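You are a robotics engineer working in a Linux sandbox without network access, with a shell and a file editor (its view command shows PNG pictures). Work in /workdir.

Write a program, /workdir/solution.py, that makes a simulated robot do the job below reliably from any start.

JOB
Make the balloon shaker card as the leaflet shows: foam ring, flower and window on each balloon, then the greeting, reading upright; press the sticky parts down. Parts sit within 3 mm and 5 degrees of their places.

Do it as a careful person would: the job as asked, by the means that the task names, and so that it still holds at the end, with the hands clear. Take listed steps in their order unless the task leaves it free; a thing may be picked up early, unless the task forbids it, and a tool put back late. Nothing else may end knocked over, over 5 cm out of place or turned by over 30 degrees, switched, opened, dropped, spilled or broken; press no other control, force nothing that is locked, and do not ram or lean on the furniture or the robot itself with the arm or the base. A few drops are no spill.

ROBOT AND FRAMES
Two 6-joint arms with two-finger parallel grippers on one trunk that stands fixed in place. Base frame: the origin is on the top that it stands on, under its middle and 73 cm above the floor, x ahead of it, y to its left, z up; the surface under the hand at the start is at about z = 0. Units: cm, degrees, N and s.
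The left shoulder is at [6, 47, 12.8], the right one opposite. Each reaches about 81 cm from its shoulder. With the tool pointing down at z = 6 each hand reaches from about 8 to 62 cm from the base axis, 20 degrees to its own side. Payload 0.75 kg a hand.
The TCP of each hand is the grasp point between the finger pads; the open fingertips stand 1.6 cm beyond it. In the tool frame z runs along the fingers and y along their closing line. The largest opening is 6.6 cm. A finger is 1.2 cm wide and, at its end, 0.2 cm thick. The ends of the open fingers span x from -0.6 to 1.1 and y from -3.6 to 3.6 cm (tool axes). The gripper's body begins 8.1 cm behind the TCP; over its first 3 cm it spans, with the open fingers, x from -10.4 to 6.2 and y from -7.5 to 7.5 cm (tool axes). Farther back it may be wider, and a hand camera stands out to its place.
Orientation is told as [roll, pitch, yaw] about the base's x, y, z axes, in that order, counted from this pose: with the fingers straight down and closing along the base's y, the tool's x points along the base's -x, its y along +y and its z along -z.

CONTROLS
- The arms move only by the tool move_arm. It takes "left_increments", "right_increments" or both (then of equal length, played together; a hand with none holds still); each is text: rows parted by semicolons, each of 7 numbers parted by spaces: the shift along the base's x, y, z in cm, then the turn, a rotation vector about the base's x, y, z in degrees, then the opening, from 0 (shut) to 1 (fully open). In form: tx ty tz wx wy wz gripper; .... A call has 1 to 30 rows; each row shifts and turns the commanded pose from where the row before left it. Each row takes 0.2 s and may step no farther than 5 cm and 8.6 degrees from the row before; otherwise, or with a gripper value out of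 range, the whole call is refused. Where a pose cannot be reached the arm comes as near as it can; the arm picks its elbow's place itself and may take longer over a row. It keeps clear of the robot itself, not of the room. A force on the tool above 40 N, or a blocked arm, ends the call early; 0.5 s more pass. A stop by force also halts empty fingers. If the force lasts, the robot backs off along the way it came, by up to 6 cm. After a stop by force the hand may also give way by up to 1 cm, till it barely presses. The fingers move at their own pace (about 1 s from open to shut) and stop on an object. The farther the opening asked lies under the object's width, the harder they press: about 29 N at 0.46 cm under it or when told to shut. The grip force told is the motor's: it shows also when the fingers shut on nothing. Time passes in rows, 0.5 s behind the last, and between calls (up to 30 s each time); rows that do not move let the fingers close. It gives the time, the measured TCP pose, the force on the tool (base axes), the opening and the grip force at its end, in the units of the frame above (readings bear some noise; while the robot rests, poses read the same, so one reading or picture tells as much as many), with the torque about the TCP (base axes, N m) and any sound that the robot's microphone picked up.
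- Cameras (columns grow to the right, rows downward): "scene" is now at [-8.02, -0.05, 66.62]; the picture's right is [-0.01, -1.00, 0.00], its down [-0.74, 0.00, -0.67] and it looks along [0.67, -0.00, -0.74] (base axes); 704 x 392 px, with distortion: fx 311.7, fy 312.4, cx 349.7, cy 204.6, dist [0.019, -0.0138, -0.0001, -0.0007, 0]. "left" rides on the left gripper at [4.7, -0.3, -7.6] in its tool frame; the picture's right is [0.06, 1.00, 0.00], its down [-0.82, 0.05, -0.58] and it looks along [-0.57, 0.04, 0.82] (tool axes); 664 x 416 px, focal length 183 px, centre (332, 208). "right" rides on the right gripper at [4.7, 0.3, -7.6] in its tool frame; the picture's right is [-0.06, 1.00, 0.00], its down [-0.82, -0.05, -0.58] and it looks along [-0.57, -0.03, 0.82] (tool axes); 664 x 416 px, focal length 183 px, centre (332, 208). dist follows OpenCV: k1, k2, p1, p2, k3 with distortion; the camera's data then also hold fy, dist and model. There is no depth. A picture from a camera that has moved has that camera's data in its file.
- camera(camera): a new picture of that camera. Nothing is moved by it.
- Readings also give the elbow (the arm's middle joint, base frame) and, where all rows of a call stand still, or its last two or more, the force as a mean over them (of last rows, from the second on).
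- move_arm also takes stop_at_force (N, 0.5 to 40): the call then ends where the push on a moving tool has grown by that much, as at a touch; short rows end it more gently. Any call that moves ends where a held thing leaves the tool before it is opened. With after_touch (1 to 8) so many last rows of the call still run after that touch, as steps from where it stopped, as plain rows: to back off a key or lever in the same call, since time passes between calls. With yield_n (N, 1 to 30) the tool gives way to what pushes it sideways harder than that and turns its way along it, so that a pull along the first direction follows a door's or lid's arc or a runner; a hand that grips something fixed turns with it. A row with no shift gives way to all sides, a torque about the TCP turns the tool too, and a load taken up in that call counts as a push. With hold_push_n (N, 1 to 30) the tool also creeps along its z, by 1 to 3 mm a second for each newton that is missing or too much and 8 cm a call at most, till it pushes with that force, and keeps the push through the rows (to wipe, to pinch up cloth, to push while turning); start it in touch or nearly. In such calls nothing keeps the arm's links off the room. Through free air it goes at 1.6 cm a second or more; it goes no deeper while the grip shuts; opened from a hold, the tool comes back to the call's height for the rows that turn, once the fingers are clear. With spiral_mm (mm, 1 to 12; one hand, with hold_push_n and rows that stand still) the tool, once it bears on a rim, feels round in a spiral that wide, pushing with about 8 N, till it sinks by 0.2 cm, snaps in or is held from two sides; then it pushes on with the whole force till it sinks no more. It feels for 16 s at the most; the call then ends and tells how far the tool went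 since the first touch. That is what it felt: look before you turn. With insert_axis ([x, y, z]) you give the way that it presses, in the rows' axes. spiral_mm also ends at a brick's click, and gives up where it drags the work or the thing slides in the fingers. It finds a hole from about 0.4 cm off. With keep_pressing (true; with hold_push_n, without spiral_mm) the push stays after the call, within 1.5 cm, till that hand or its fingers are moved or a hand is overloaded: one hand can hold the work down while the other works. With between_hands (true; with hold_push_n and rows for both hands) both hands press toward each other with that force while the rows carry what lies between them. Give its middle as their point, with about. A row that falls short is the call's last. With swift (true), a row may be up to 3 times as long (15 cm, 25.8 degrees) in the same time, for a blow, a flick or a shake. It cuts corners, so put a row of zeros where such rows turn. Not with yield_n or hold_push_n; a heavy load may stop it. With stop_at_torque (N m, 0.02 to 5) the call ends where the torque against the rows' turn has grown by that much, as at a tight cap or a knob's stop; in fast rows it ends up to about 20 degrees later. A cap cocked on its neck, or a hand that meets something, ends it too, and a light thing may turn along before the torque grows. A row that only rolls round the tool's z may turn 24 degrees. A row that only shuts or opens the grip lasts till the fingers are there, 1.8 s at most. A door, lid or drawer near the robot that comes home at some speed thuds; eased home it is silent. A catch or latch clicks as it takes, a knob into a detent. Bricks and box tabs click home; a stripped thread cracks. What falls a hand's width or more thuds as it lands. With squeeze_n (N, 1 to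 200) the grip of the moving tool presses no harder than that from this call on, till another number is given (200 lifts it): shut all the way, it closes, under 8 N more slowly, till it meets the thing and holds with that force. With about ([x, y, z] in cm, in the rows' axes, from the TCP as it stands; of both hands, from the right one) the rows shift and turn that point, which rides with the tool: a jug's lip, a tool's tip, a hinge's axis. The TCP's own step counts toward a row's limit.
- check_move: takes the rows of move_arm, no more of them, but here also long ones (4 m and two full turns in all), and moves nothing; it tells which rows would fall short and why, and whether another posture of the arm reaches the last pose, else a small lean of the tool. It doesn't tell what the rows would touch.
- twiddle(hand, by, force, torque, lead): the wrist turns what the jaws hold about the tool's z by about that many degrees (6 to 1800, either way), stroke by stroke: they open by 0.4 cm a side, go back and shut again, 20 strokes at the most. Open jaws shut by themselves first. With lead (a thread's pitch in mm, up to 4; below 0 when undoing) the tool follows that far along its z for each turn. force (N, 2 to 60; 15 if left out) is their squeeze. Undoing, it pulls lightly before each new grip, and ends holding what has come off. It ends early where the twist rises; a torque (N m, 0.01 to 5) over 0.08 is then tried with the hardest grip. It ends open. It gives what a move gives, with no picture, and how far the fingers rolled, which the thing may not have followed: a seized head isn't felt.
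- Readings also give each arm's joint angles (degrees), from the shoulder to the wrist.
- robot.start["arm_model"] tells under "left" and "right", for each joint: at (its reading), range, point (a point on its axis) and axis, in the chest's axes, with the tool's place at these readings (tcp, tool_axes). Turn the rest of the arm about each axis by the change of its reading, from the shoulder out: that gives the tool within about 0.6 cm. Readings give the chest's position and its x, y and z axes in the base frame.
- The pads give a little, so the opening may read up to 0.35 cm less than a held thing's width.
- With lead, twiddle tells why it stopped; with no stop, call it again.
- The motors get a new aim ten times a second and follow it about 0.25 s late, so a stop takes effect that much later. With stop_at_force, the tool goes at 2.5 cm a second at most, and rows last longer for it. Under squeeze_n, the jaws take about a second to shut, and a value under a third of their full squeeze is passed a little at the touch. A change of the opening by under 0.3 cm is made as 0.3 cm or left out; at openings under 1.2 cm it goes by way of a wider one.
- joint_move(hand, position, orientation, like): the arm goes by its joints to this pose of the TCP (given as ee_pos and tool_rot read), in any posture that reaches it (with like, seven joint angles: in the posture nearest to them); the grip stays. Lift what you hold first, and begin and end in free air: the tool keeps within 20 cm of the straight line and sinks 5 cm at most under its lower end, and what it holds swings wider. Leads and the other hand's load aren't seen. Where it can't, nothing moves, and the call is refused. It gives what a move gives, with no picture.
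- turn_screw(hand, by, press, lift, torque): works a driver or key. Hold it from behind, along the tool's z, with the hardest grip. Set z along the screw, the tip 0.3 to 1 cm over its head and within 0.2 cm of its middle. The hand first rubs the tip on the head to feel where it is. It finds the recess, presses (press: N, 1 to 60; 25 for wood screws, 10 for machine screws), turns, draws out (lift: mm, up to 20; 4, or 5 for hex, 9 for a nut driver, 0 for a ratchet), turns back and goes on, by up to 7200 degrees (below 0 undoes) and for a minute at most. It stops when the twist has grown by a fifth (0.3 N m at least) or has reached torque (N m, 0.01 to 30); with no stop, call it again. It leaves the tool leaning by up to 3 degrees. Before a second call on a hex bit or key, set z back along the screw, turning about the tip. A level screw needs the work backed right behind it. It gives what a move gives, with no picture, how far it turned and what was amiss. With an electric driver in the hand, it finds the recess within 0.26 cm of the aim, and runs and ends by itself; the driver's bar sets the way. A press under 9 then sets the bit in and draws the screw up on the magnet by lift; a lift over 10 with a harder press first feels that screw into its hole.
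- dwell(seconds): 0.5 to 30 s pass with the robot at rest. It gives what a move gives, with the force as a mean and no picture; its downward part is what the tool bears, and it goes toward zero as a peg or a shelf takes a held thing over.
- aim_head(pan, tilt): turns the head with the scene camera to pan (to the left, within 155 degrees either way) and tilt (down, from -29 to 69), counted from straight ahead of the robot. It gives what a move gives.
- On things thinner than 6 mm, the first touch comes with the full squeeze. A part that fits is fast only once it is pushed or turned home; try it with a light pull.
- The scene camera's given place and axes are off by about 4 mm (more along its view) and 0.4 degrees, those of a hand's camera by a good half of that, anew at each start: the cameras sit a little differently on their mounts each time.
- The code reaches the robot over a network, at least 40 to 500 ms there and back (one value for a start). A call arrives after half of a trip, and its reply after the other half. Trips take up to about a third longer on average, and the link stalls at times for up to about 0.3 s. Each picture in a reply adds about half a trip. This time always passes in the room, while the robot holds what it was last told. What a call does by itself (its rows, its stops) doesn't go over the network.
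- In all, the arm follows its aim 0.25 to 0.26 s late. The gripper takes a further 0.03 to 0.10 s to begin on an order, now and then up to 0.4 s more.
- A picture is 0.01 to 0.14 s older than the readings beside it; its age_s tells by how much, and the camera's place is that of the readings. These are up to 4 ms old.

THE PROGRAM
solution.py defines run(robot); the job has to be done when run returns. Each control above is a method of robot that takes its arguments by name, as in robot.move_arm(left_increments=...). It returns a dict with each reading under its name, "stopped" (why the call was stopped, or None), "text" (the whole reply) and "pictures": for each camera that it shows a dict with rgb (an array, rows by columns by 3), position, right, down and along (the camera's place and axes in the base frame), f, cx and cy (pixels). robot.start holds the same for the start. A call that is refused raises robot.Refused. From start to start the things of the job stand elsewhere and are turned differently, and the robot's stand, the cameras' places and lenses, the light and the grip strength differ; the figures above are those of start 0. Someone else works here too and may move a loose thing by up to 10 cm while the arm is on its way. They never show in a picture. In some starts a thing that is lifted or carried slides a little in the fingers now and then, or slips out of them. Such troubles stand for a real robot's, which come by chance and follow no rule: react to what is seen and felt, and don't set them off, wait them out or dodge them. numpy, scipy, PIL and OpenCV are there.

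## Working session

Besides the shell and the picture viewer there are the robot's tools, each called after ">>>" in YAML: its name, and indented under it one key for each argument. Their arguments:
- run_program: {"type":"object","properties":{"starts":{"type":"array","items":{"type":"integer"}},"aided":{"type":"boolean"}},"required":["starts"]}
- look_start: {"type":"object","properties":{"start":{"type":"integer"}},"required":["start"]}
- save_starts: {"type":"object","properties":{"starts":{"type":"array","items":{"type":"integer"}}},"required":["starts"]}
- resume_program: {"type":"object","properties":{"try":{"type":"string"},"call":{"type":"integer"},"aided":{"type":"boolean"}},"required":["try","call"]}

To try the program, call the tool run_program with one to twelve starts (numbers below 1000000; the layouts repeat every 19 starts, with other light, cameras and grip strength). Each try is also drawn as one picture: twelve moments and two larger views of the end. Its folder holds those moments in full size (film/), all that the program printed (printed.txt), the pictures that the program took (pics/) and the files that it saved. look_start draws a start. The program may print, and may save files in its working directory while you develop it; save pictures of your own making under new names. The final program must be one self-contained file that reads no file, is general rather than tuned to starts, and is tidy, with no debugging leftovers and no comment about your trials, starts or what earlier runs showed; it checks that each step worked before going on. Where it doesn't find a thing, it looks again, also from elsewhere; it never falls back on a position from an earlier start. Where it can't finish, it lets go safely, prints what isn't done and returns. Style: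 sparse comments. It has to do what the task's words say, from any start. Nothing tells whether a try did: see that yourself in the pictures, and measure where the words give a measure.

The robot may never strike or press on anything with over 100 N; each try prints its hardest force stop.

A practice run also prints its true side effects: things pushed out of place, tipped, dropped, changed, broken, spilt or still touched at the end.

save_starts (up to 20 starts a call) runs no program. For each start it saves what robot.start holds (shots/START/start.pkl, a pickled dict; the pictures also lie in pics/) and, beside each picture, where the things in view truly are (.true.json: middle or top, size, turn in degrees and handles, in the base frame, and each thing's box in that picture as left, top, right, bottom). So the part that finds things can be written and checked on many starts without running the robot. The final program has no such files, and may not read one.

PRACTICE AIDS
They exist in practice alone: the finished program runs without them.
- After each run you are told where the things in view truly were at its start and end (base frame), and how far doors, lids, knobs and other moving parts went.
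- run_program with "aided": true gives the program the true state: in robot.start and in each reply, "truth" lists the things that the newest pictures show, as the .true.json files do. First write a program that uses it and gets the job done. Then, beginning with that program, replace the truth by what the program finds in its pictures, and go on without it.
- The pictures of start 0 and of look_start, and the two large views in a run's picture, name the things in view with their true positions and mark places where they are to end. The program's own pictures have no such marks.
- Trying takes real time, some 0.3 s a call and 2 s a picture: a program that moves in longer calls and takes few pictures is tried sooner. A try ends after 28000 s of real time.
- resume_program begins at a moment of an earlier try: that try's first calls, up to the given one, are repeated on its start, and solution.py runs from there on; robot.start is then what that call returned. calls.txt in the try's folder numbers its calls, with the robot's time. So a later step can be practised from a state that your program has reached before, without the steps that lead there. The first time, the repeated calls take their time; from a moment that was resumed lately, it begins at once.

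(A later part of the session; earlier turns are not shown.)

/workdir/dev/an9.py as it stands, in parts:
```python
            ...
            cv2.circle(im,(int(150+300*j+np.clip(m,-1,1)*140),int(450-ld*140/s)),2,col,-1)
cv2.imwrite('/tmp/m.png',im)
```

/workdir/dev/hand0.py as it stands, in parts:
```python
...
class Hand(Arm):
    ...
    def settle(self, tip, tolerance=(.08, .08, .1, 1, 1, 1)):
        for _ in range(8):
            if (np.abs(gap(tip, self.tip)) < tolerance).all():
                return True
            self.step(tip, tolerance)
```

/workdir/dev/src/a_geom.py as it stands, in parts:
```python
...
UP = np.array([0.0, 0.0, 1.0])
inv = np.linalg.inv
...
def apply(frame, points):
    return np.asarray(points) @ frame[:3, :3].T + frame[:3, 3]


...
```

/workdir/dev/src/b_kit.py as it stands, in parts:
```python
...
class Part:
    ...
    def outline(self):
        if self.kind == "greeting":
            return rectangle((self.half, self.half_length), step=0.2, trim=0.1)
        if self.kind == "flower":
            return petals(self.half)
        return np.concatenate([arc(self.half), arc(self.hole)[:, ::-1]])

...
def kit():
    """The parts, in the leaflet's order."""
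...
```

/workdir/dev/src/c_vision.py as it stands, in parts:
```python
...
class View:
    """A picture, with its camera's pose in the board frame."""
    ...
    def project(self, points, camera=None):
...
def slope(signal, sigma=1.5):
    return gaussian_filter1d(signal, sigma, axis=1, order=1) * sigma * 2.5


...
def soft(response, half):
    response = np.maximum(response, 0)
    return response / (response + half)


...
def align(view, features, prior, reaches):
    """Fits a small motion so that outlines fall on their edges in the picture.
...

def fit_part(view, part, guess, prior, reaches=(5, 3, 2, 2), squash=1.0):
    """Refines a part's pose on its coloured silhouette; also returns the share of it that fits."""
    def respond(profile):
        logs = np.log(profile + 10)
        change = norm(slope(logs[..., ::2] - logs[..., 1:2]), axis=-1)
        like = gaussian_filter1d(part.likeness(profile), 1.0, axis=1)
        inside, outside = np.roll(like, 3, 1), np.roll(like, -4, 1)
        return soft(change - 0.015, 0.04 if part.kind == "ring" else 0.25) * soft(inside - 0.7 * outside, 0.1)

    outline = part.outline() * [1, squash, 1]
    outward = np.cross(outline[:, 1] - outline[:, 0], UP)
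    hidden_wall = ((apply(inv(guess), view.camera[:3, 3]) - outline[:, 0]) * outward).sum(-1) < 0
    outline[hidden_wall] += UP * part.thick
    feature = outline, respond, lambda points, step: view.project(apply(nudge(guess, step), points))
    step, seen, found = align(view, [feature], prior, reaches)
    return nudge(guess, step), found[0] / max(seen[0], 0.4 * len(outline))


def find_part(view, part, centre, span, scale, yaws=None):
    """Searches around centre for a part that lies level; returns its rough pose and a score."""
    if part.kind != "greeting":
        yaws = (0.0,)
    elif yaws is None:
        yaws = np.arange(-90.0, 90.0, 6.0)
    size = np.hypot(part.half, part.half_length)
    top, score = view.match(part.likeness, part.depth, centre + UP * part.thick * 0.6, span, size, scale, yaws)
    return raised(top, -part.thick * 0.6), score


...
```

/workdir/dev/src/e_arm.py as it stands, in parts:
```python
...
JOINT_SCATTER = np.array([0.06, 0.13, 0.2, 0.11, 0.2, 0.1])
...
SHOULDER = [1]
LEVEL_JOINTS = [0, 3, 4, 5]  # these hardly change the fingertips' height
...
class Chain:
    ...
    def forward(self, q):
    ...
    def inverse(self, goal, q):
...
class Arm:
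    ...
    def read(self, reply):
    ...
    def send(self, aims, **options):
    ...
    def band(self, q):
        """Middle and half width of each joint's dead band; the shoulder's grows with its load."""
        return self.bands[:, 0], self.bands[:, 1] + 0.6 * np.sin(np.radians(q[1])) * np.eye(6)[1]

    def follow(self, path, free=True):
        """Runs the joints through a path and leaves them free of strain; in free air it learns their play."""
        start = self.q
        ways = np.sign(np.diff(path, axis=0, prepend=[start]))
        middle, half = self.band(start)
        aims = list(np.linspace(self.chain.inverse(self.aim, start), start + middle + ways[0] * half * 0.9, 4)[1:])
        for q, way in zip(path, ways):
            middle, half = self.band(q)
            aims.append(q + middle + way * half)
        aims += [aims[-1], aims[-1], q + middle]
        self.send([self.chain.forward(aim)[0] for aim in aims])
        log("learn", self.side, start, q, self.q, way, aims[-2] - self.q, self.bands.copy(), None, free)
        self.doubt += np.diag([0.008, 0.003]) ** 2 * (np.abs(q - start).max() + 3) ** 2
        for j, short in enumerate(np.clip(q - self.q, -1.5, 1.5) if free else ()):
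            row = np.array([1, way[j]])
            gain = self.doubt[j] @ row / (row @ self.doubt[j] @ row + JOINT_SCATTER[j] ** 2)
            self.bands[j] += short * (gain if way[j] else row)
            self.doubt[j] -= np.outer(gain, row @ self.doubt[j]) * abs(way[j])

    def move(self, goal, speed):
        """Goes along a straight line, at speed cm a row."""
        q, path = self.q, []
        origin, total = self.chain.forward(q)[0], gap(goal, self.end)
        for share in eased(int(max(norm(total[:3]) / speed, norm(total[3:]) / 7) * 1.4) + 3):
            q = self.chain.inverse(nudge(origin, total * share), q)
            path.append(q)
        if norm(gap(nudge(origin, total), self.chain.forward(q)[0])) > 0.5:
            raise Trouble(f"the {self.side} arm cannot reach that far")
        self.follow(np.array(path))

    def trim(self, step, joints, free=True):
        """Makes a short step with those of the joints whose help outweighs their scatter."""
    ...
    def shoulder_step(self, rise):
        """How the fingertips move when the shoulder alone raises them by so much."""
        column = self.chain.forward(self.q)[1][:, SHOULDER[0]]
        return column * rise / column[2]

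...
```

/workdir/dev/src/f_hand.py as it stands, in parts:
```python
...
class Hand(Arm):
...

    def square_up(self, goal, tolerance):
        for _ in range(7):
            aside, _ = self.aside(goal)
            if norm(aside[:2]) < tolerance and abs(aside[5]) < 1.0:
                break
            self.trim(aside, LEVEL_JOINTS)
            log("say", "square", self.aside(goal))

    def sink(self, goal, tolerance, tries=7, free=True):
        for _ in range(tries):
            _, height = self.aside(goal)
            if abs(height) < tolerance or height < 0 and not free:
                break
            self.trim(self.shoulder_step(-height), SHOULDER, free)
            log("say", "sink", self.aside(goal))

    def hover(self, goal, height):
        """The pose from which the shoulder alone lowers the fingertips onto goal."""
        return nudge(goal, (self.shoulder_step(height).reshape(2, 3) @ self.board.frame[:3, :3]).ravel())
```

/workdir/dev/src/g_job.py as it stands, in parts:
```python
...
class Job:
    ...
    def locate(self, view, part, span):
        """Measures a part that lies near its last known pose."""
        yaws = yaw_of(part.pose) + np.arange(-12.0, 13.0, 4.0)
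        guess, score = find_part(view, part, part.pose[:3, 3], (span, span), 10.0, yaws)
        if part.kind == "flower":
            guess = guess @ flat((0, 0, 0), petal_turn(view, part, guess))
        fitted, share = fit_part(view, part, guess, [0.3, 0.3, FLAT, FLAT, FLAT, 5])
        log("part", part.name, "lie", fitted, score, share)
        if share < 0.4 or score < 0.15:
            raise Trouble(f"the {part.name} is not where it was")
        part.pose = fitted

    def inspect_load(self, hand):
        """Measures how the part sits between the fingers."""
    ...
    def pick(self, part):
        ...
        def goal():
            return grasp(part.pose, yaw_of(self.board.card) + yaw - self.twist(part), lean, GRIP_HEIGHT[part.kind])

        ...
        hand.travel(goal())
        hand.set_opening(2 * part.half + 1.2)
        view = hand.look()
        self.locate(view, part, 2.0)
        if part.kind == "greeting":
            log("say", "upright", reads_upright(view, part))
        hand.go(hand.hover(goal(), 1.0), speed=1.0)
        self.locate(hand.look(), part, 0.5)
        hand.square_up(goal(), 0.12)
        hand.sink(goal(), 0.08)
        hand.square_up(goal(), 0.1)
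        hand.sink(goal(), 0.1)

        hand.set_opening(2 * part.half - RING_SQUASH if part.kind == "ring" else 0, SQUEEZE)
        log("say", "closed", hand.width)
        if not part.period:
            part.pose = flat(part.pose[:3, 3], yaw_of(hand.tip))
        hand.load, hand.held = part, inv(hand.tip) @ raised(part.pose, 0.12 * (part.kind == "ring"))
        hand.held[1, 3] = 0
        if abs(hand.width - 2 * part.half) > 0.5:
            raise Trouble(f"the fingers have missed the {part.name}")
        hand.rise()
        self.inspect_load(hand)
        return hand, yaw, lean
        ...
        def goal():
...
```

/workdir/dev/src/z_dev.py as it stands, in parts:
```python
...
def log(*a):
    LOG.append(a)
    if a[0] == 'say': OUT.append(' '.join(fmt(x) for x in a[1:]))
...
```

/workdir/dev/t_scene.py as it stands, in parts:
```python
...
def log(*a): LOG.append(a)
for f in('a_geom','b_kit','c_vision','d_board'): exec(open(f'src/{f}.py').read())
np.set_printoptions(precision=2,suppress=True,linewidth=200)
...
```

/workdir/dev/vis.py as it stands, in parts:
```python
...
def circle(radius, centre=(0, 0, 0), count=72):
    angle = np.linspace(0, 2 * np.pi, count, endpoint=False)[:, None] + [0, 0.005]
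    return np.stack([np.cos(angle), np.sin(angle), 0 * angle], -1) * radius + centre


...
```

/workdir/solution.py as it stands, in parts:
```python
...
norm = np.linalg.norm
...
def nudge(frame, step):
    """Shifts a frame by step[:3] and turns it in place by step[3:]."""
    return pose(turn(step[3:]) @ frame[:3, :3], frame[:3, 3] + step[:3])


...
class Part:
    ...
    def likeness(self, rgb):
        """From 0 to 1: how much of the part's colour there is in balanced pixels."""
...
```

```bash
cd /workdir/dev; cat > ev.py <<'E'
import pickle,sys,numpy as np
np.set_printoptions(precision=2,suppress=True,linewidth=200)
def tname(T,name):
    w=name.split();key={'ring':'ring','flower':'flower','window':'window','greeting':'greeting'}[w[-1]]
    t=[t for t in T or [] if key in t['name'] and (len(w)==1 or w[0] in t['name'])];return t[0] if t else None
def by_of(s): return -9.5 if s%19 in(3,17,18) else -4.5 if s%19 in(4,5,8,10,15) else .5
if __name__=='__main__':
  run=sys.argv[1];L=pickle.load(open(f'../runs/{run}/log.pkl','rb'));B=np.array([32,by_of(int(run.split('start')[1])),0]);n=-1
  for l in L:
    if l[0]=='pre': T=l[6];n+=1
    if l[0]=='track': tr=l
    if l[0]=='look': lk=l
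    if l[0]=='part':
        t=tname(T,l[1]);P=l[3];s=''
        if t:
            c=np.array(t['centre'])-B;th=t['size'][2]
            s=f"err {P[:3,3]+P[:3,2]*th/2-c} tilt {t['tilt']}/{np.degrees(np.arccos(min(1,P[2,2]))):.0f} yaw {t['yaw']+90}/{np.degrees(np.arctan2(-P[0,1],P[1,1])):.0f}"
        print(n,l[1],l[2],P[:3,3],s,f'sc {l[4]:.2f} sh {l[5]:.2f}',tr[2],'card',lk[4][:2,3])
E
python ev.py 014_start3; sed -n '11,$p' ../runs/014_start3/say.txt | grep -v "^ " | head -70 | cut -c1-110
```

```text
1 large ring lie [ 1.49 14.98  2.6 ] err [-0.01 -0.02 -0.05] tilt 0/0 yaw 0.0/0 sc 0.69 sh 0.76 [341  28  82] card [-2.72  0.05]
2 large ring lie [ 1.5  14.99  2.6 ] err [-0.   -0.01 -0.05] tilt 0/0 yaw 0.0/0 sc 0.69 sh 0.76 [266  27  72] card [-2.74  0.05]
3 large ring held [ 1.71 14.7   6.95] err [0.   0.01 0.  ] tilt 1/2 yaw -2.0/-67 sc 0.00 sh 0.72 [339  41  67] card [-2.74  0.05]
4 large ring held [-0.53  5.33  6.67] err [-0.04  0.04 -0.08] tilt 1/2 yaw -1.0/-67 sc 0.00 sh 0.70 [289  42 115] card [-2.77  0.03]
5 large ring held [-0.74  5.29  1.99] err [-0.04 -0.01  0.04] tilt 0/1 yaw -2.0/-68 sc 0.00 sh 0.75 [121  40 120] card [-2.78  0.01]
6 large ring lie [-0.74  5.36  1.8 ] err [-0.04 -0.04 -0.05] tilt 0/0 yaw -2.0/-0 sc 0.69 sh 0.69 [226  49 137] card [-2.77  0.02]
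8 large ring lie [-0.74  5.38  1.8 ] err [-0.04 -0.02 -0.05] tilt 0/0 yaw -2.0/-0 sc 0.52 sh 0.54 [158  27  73] card [-2.77  0.03]
9 large ring lie [-0.7   5.34  1.8 ] err [ 0.   -0.06 -0.05] tilt 0/0 yaw -2.0/-0 sc 0.54 sh 0.61 [178  22  70] card [-2.76  0.03]
10 medium ring lie [ -6.53 -14.98   2.6 ] err [-0.03  0.02 -0.05] tilt 0/0 yaw 0.0/0 sc 0.79 sh 0.50 [267  22 125] card [-2.76  0.03]
11 medium ring lie [ -6.5  -14.98   2.6 ] err [-0.    0.02 -0.05] tilt 0/0 yaw 0.0/0 sc 0.76 sh 0.49 [187   7 121] card [-2.76  0.03]
12 medium ring held [ -6.61 -14.74   6.63] err [-0.02  0.05 -0.02] tilt 1/3 yaw 1.0/68 sc 0.00 sh 0.64 [210  36  90] card [-2.76  0.03]
13 medium ring held [ 0.11 -0.62  6.4 ] err [ 0.01  0.07 -0.05] tilt 0/2 yaw 0.0/68 sc 0.00 sh 0.51 [258  43  96] card [-2.78  0.02]
14 medium ring held [ 0.04 -0.84  2.25] err [-0.06 -0.04 -0.  ] tilt 0/1 yaw 0.0/67 sc 0.00 sh 0.84 [137  45  91] card [-2.78  0.02]
15 medium ring lie [ 0.33 -0.39  1.8 ] err [ 0.03  0.01 -0.05] tilt 0/0 yaw 1.0/-0 sc 0.60 sh 0.67 [225  39  74] card [-2.8   0.03]
16 medium ring lie [ 0.31 -0.36  1.8 ] err [ 0.01  0.04 -0.05] tilt 0/0 yaw 1.0/-0 sc 0.70 sh 0.63 [152   4  76] card [-2.82  0.03]
17 medium ring lie [ 0.34 -0.41  1.8 ] err [ 0.04 -0.01 -0.05] tilt 0/0 yaw 1.0/-0 sc 0.65 sh 0.62 [180  17  76] card [-2.81  0.03]
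18 small ring lie [-6.51 22.46  2.6 ] err [-0.01 -0.04 -0.05] tilt 0/0 yaw 0.0/0 sc 0.69 sh 0.48 [222  36   0] card [-2.81  0.03]
19 small ring lie [-6.49 22.46  2.6 ] err [ 0.01 -0.04 -0.05] tilt 0/0 yaw 0.0/0 sc 0.58 sh 0.53 [163  26   0] card [-2.81  0.03]
20 small ring held [-6.62 22.55  5.62] err [-0.02 -0.15  0.07] tilt 0/1 yaw 0.0/68 sc 0.00 sh 0.77 [192  32   0] card [-2.81  0.03]
21 small ring held [-0.98 -5.59  6.38] err [0.02 0.   0.03] tilt 2/2 yaw -1.0/66 sc 0.00 sh 0.38 [195  46 115] card [-2.83  0.02]
plan large ring left -67.50 4
square [ 0.   -0.09  0.   -0.22  0.38  0.21] 0.94
sink [ 0.09 -0.2   0.   -0.35  0.31  0.51] -0.01
square [-0.12  0.2   0.    0.51  0.55 -0.26] 0.20
square [-0.01  0.03  0.    0.15  0.31 -0.27] 0.13
sink [ 0.03 -0.1   0.   -0.04  0.25 -0.37] 0.04
closed 5.28
square [ 0.05 -0.04  0.   -0.28 -0.13  0.1 ] 1.29
sink [-0.    0.    0.    0.01  0.05  0.28] -0.16
sink [-0.02 -0.05  0.   -0.13  0.1   0.27] -0.15
sink [-0.02  0.02  0.   -0.08 -0.01  0.25] -0.07
down [-0.02  0.02  0.   -0.08 -0.01  0.25] -0.07
PLACED large ring 0.06 0.00
square [ 0.01 -0.03  0.   -0.1  -0.36  0.05] 1.42
sink [ 0.02 -0.09  0.   -0.22 -0.3   0.02] -0.22
sink [ 0.06 -0.06  0.   -0.05 -0.44  0.01] -0.15
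sink [ 0.03 -0.11  0.   -0.23 -0.29  0.12] 0.07
PRESS large ring [ 2.76  5.84 22.01] [-0.01 -0.03 -0.02  0.1  -0.11  0.2 ] [-0.03  0.09  0.05]
square [-0.02 -0.01  0.   -0.09 -0.4   0.24] 1.52
sink [ 0.03 -0.02  0.   -0.16 -0.51  0.22] 0.03
sink [ 0.01  0.01  0.   -0.14 -0.54  0.21] 0.04
PRESS large ring [ 1.55  4.66 21.78] [-0.01 -0.02  0.   -0.1   0.    0.  ] [-0.02 -0.02  0.04]
plan medium ring right 67.50 0
square [-0.04  0.08  0.    0.19  0.23 -0.08] 1.15
sink [ 0.08  0.07  0.    0.2  -0.01 -0.16] 0.15
sink [ 0.06  0.08  0.    0.18  0.09 -0.26] 0.01
square [-0.13 -0.01  0.   -0.18  0.34  0.15] -0.01
square [ 0.02 -0.1   0.   -0.19  0.36 -0.35] -0.01
square [0.01 0.04 0.   0.01 0.14 0.14] 0.02
closed 4.52
square [ 0.09  0.02  0.   -0.03  0.15 -0.01] 0.90
sink [ 0.15  0.16  0.    0.24  0.08 -0.04] -0.00
square [ 0.02 -0.    0.   -0.17  0.32 -0.39] 0.45
sink [-0.   -0.1   0.   -0.37  0.51 -0.4 ] 0.08
sink [-0.14 -0.22  0.   -0.71  0.76 -0.38] 0.07
sink [-0.17 -0.29 -0.   -0.8   1.01 -0.37] 0.09
down [-0.17 -0.29 -0.   -0.8   1.01 -0.37] 0.09
PLACED medium ring 0.37 0.00
square [ 0.02  0.02  0.   -0.14 -0.29  0.22] 1.40
sink [ 0.02  0.03  0.   -0.18 -0.33  0.18] -0.11
sink [-0.04  0.08  0.   -0.23 -0.43  0.08] 0.05
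PRESS medium ring [ 2.33  3.7  18.77] [-0.02 -0.01  0.    0.01 -0.01  0.3 ] [ 0.02 -0.08  0.05]
square [ 0.02 -0.    0.    0.44 -0.45  0.49] 1.72
sink [-0.02 -0.04  0.    0.45 -0.33  0.37] -0.14
sink [ 0.01 -0.05  0.    0.32 -0.44  0.36] 0.03
PRESS medium ring [ 3.02  3.96 21.78] [-0.01  0.01 -0.02  0.2   0.1  -0.1 ] [-0.02  0.07  0.01]
plan small ring right 67.50 24
square [-0.02 -0.    0.   -0.07 -0.4   0.16] 1.16
sink [-0.02 -0.04  0.   -0.25 -0.52  0.18] 0.00
closed 3.76
Traceback (most recent call last):
<run_path>.Trouble: the small ring is not in the hand
```

```bash
cd /workdir/dev; cat > ov.py <<'E'
import pickle,sys
def log(*a): pass
for f in('a_geom','b_kit','c_vision','d_board'): exec(open(f'src/{f}.py').read())
K={p.name:p for p in kit()}
def looks(run):
    out=[]
    for l in pickle.load(open(f'../runs/{run}/log.pkl','rb')):
        if l[0]=='pre': out.append(dict(side=l[1],rgb=l[2],cam0=l[3],cam=l[3],mount=l[4],w=l[5],truth=l[6],card=l[7],load=l[8],held=l[9],parts=[]))
        if l[0]=='look': out[-1]['cam']=l[2]@out[-1]['mount']
        if l[0]=='part': out[-1]['parts'].append(l[1:])
    return out
if __name__=='__main__':
  ims=[];run=None
  for a in sys.argv[1:]:
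    if 'start' in a: L=looks(a);continue
    l=L[int(a)];v=View(dict(rgb=l['rgb'],f=183,cx=332,cy=208),l['cam']);S=3;x0,y0=257,110
    im=cv2.resize(l['rgb'][y0:y0+135,x0:x0+150,::-1],None,fx=S,fy=S,interpolation=cv2.INTER_CUBIC)
    for name,kind,P,sc,sh in l['parts']:
        p=K[name];sq=min(l['w']/2/p.half,1) if kind=='held' and p.kind=='ring' else 1
        o=p.outline()*[1,sq,1];out=np.cross(o[:,1]-o[:,0],UP);o[((apply(inv(P),v.camera[:3,3])-o[:,0])*out).sum(-1)<0]+=UP*p.thick
        for u in (v.project(apply(P,o[::2,0]))-[x0,y0]+.5)*S-.5: cv2.circle(im,tuple(np.round(u).astype(int)),1,(0,255,0),-1)
        cv2.putText(im,f'{a} {name} {kind} {sc:.2f} {sh:.2f}',(4,14),0,.5,(0,255,255),1)
    ims.append(im)
  while len(ims)%3: ims.append(ims[0]*0)
  cv2.imwrite('/tmp/m.png',np.vstack([np.hstack(ims[i:i+3]) for i in range(0,len(ims),3)]))
E
python ov.py 014_start3 11 13 16 18 20 21
```

```text
(no output)
```

View /tmp/m.png

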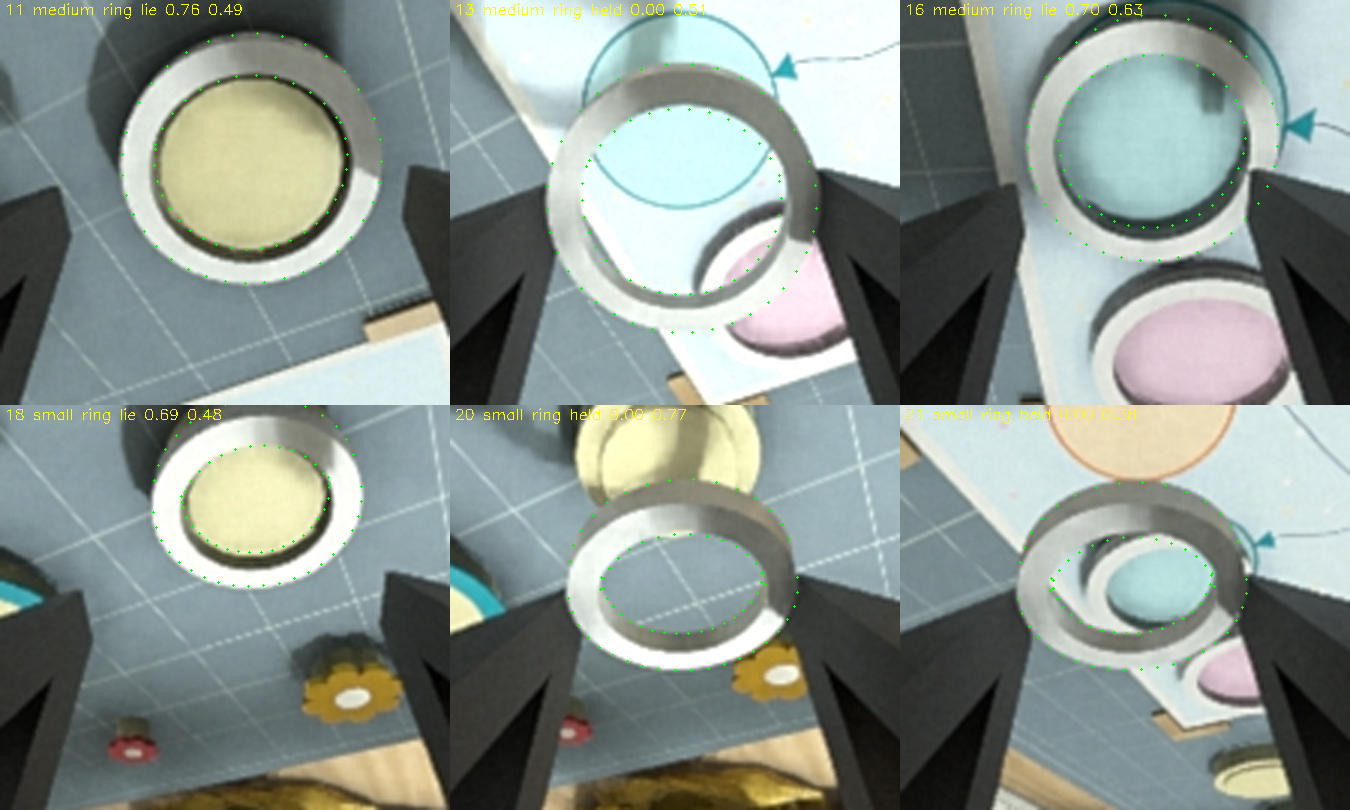

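```bash
cd /workdir/dev; python - <<'E'
s=open('src/c_vision.py').read()
a=s.index('def fit_part');b=s.index('def find_part')
s=s[:a]+'''def fit_part(view, part, guess, prior, reaches=(5, 3, 2, 2), squash=1.0):
    """Refines a part's pose on its silhouette; also returns the share of the outline that fits."""
    def colour_edge(profile):
        logs = np.log(profile + 10)
        change = norm(slope(logs[..., ::2] - logs[..., 1:2]), axis=-1)
        like = gaussian_filter1d(part.likeness(profile), 1.0, axis=1)
        inside, outside = np.roll(like, 3, 1), np.roll(like, -4, 1)
        if part.kind == "ring":
            change += 0.15 * np.abs(slope(logs.mean(-1)))
            return soft(change - 0.015, 0.05) * soft(inside + 0.1 - 0.6 * outside, 0.2)
        return soft(change - 0.015, 0.25) * soft(inside - 0.7 * outside, 0.1)

    def place(points, step):
        return view.project(apply(nudge(guess, step), points))

    bottom = part.outline() * [1, squash, 1]
    top = bottom + UP * part.thick
    outward = np.cross(bottom[:, 1] - bottom[:, 0], UP) / norm(bottom[:, 1] - bottom[:, 0], axis=1)[:, None]
    sight = apply(inv(guess), view.camera[:3, 3]) - bottom[:, 0]
    wall = (sight * outward).sum(-1) / norm(sight, axis=1)
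    features = [(np.where(wall[:, None, None] > 0, bottom, top), colour_edge, place)]
    if part.kind == "ring":
        features.append((top[wall > 0.25], bright_rim, place))
    step, seen, found = align(view, features, prior, reaches)
    return nudge(guess, step), found[0] / max(seen[0], 0.4 * len(top))


'''+s[b:]
open('src/c_vision.py','w').write(s)

s=open('src/e_arm.py').read()
a=s.index('    def follow(');b=s.index('    def move(self')
s=s[:a]+'''    def follow(self, path, free=True):
        """Runs the joints through a path and leaves them free of strain; in free air it learns their play."""
        start, last = self.q, self.chain.inverse(self.aim, self.q)
        ways = np.sign(np.diff(path, axis=0, prepend=[start]))
        middle, half = self.band(start)
        aims = list(np.linspace(last, start + middle + ways[0] * half * 0.9, 4)[1:])
        for q, way in zip(path, ways):
            middle, half = self.band(q)
            aims.append(q + middle + way * half)
        aims += [aims[-1], aims[-1], q + middle]
        moving = ways.any(0)
        self.send([self.chain.forward(np.where(moving, aim, last))[0] for aim in aims])
        log("learn", self.side, start, q, self.q, way, aims[-2] - self.q, self.bands.copy(), None, free)
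        self.doubt += np.diag([0.008, 0.003]) ** 2 * (np.abs(q - start).max() + 3) ** 2
        for j in np.flatnonzero(moving & free):
            row = np.array([1, way[j]])
            gain = self.doubt[j] @ row / (row @ self.doubt[j] @ row + JOINT_SCATTER[j] ** 2)
            self.bands[j] += gain * np.clip(q[j] - self.q[j], -1.5, 1.5)
            self.doubt[j] -= np.outer(gain, row @ self.doubt[j])
        self.bands[:, 0] += 0.5 * (q - self.q) * (~moving & free)

'''+s[b:]
open('src/e_arm.py','w').write(s)

s=open('src/f_hand.py').read()
a=s.index('    def square_up');b=s.index('    def hover')
s=s[:a]+'''    def settle(self, goal, width, height, floor=None):
        """Brings the fingertips within width and height of goal, with something under them at floor.

        The shoulder sees to the height and the other joints to the rest, which is always put right first.
        """
        for attempt in range(16):
            aside, above = self.aside(goal)
            log("say", "  settle", aside, above)
            room = np.inf if floor is None else above + floor
            if (norm(aside[:2]) > width + 0.15 * max(above - 0.3, 0) or abs(aside[5]) > 1.0) and room > 0.08 and attempt < 12:
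                self.trim(aside, LEVEL_JOINTS)
            elif above > height or above < -height and floor is None:
                drop = above - 0.25 if above > 0.6 and floor is not None else above
                self.trim(self.shoulder_step(-drop), SHOULDER, free=room - drop > 0.1)
                if room < 0.35 and self.aside(goal)[1] > above - 0.02:
                    break
            else:
                break
        return norm(self.aside(goal)[0][:2])

'''+s[b:]
open('src/f_hand.py','w').write(s)

s=open('src/g_job.py').read()
s=s.replace('''        hand.square_up(goal(), 0.12)
        hand.sink(goal(), 0.08)
        hand.square_up(goal(), 0.1)
        hand.sink(goal(), 0.1)
''','''        hand.settle(goal(), 0.1, 0.09)
''')
s=s.replace('''        hand.square_up(goal(), 0.1)
        hand.sink(hand.hover(goal(), 0.4), 0.15, tries=2)
        self.inspect_load(hand)
        hand.square_up(goal(), 0.06)
        hand.sink(goal(), 0.06, tries=3, free=False)
''','''        hand.settle(hand.hover(goal(), 0.55), 0.12, 0.2, floor=0.55)
        self.inspect_load(hand)
        hand.settle(hand.hover(goal(), 0.13), 0.07, 0.1, floor=0.13)
''')
s=s.replace('''            hand.square_up(goal(), 0.1)
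            hand.sink(hand.hover(goal(), 0.3), 0.15, tries=2)
            hand.square_up(goal(), 0.1)
            hand.sink(goal(), 0.08, tries=2, free=False)
''','''            hand.settle(hand.hover(goal(), 0.1), 0.1, 0.1, floor=0.1)
''')
s=s.replace("share < 0.4","share < 0.25")
open('src/g_job.py','w').write(s)
E
cat src/[a-z]_*.py > ../solution.py
```

```text
(no output)
```

>>> run_program:
  starts: [3,6]
  aided: true

```text
start 3: the program ran to its end; ended at 157 s after 74 calls; force stops 0; side effects: sc ring medium is still touched; picture: runs/015_start3/film.png
truly, at the start (base frame, cm): large sticky foam ring middle [33.5, 5.5, 2.9], turned -90.0 degrees; gold flower charm middle [25.5, 21.0, 2.8], turned -90.0 degrees; pink balloon window middle [33.5, -33.0, 2.7], turned -90.0 degrees; medium sticky foam ring middle [25.5, -24.5, 2.9], turned -90.0 degrees; purple flower charm middle [33.5, -40.0, 2.8], turned -90.0 degrees; teal balloon window middle [33.5, 14.0, 2.7], turned -90.0 degrees; small sticky foam ring middle [25.5, 13.0, 2.9], turned -90.0 degrees; red flower charm middle [33.5, 21.0, 2.8], turned -90.0 degrees; orange balloon window middle [33.5, -24.5, 2.7], turned -90.0 degrees; blue greeting strip middle [25.5, -35.7, 2.8], turned -90.0 degrees; yellow t-shirt middle [33.5, 41.6, 2.8], its own corners (two of the hem, then the upper outer ends) [[39.8, 39.8, 0.2], [36.9, 48.5, 0.2], [33.9, 51.2, 0.1], [37.9, 33.4, 0.1]], the middle of its top edge [23.5, 43.7, 0.2], 21% lying open; printed balloon card middle [29.2, -9.5, 1.8], turned -90.0 degrees; shaker card board middle [32.0, -9.5, 1.4], turned -90.0 degrees; die sandwich leaflet middle [60.8, 78.6, 13.3], turned -90.0 degrees; shaker card leaflet middle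 [59.2, -4.3, 13.3], turned -93.0 degrees
truly, at the end (base frame, cm): large sticky foam ring middle [31.3, -4.3, 2.1], turned -91.0 degrees; gold flower charm middle [25.5, 21.0, 2.8], turned -90.0 degrees; pink balloon window middle [33.5, -33.0, 2.7], turned -90.0 degrees; medium sticky foam ring middle [25.6, -24.4, 4.7], turned -89.0 degrees; purple flower charm middle [33.5, -40.0, 2.8], turned -90.0 degrees; teal balloon window middle [33.5, 14.0, 2.7], turned -90.0 degrees; small sticky foam ring middle [25.5, 13.0, 2.9], turned -90.0 degrees; red flower charm middle [33.5, 21.0, 2.8], turned -90.0 degrees; orange balloon window middle [33.5, -24.5, 2.7], turned -90.0 degrees; blue greeting strip middle [25.5, -35.7, 2.8], turned -90.0 degrees; printed balloon card middle [29.2, -9.5, 1.8], turned -90.0 degrees; shaker card board middle [32.0, -9.5, 1.4], turned -90.0 degrees; yellow t-shirt middle [33.5, 41.6, 2.8], its own corners (two of the hem, then the upper outer ends) [[39.8, 39.8, 0.2], [36.9, 48.5, 0.2], [33.9, 51.2, 0.1], [37.9, 33.4, 0.1]], the middle of its top edge [23.5, 43.7, 0.2], 21% lying open; shaker card leaflet middle [59.2, -4.3, 13.3], turned -93.0 degrees
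 ~~~~~~~~~^^^^^^^^^^^^^^^^^^^^^^^^^^^^^^
  File "solution.py", line 648, in move
    self.follow(np.array(path))
    ~~~~~~~~~~~^^^^^^^^^^^^^^^^
  File "solution.py", line 629, in follow
    self.send([self.chain.forward(np.where(moving, aim, last))[0] for aim in aims])
    ~~~~~~~~~^^^^^^^^^^^^^^^^^^^^^^^^^^^^^^^^^^^^^^^^^^^^^^^^^^^^^^^^^^^^^^^^^^^^^^
  File "solution.py", line 603, in send
    raise (Slip if "held thing" in reply["stopped"] else Trouble)(reply["stopped"])
<run_path>.Slip: stopped in row 7 (right hand): the held thing left the tool; the commanded pose is now the measured one

start 6: the program ran to its end; ended at 250 s after 118 calls; force stops 0; side effects: sc ring small is still touched; picture: runs/015_start6/film.png
truly, at the start (base frame, cm): large sticky foam ring middle [33.5, 15.5, 2.9], turned -90.0 degrees; gold flower charm middle [25.5, 31.0, 2.8], turned -90.0 degrees; pink balloon window middle [33.5, -23.0, 2.7], turned -90.0 degrees; medium sticky foam ring middle [25.5, -14.5, 2.9], turned -90.0 degrees; purple flower charm middle [33.5, -30.0, 2.8], turned -90.0 degrees; teal balloon window middle [33.5, 24.0, 2.7], turned -90.0 degrees; small sticky foam ring middle [25.5, 23.0, 2.9], turned -90.0 degrees; red flower charm middle [33.5, 31.0, 2.8], turned -90.0 degrees; orange balloon window middle [33.5, -14.5, 2.7], turned -90.0 degrees; blue greeting strip middle [25.5, -25.7, 2.8], turned -90.0 degrees; printed balloon card middle [29.2, 0.5, 1.8], turned -90.0 degrees; shaker card board middle [32.0, 0.5, 1.4], turned -90.0 degrees; shaker card leaflet middle [60.3, -2.6, 13.3], turned -92.0 degrees; yellow t-shirt middle [33.5, 51.6, 2.8], its own corners (two of the hem, then the upper outer ends) [[39.8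, 49.8, 0.2], [36.9, 58.5, 0.2], [33.9, 61.2, 0.1], [37.9, 43.4, 0.1]], the middle of its top edge [23.5, 53.7, 0.2], 21% lying open
truly, at the end (base frame, cm): large sticky foam ring middle [31.2, 5.8, 2.1], turned -90.0 degrees; gold flower charm middle [25.5, 31.0, 2.8], turned -90.0 degrees; pink balloon window middle [33.5, -23.0, 2.7], turned -90.0 degrees; medium sticky foam ring middle [32.1, -0.1, 2.1], turned -90.0 degrees; purple flower charm middle [33.5, -30.0, 2.8], turned -90.0 degrees; teal balloon window middle [33.5, 24.0, 2.7], turned -90.0 degrees; small sticky foam ring middle [30.8, -5.4, 2.8], turned -90.0 degrees; orange balloon window middle [33.5, -14.5, 2.7], turned -90.0 degrees; blue greeting strip middle [25.5, -25.7, 2.8], turned -90.0 degrees; printed balloon card middle [29.2, 0.5, 1.8], turned -90.0 degrees; shaker card board middle [32.0, 0.5, 1.4], turned -90.0 degrees; shaker card leaflet middle [60.3, -2.6, 13.3], turned -92.0 degrees
Traceback (most recent call last):
  File "solution.py", line 1015, in run
    real_run(robot)
    ~~~~~~~~^^^^^^^
  File "solution.py", line 1001, in run
    Job(robot).run()
    ~~~~~~~~~~~~~~^^
  File "solution.py", line 994, in run
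    self.place(part, *self.pick(part))
    ~~~~~~~~~~^^^^^^^^^^^^^^^^^^^^^^^^
  File "solution.py", line 950, in place
    self.inspect_load(hand)
    ~~~~~~~~~~~~~~~~~^^^^^^
  File "solution.py", line 904, in inspect_load
    raise Trouble(f"the {part.name} is not in the hand")
<run_path>.Trouble: the small ring is not in the hand
```

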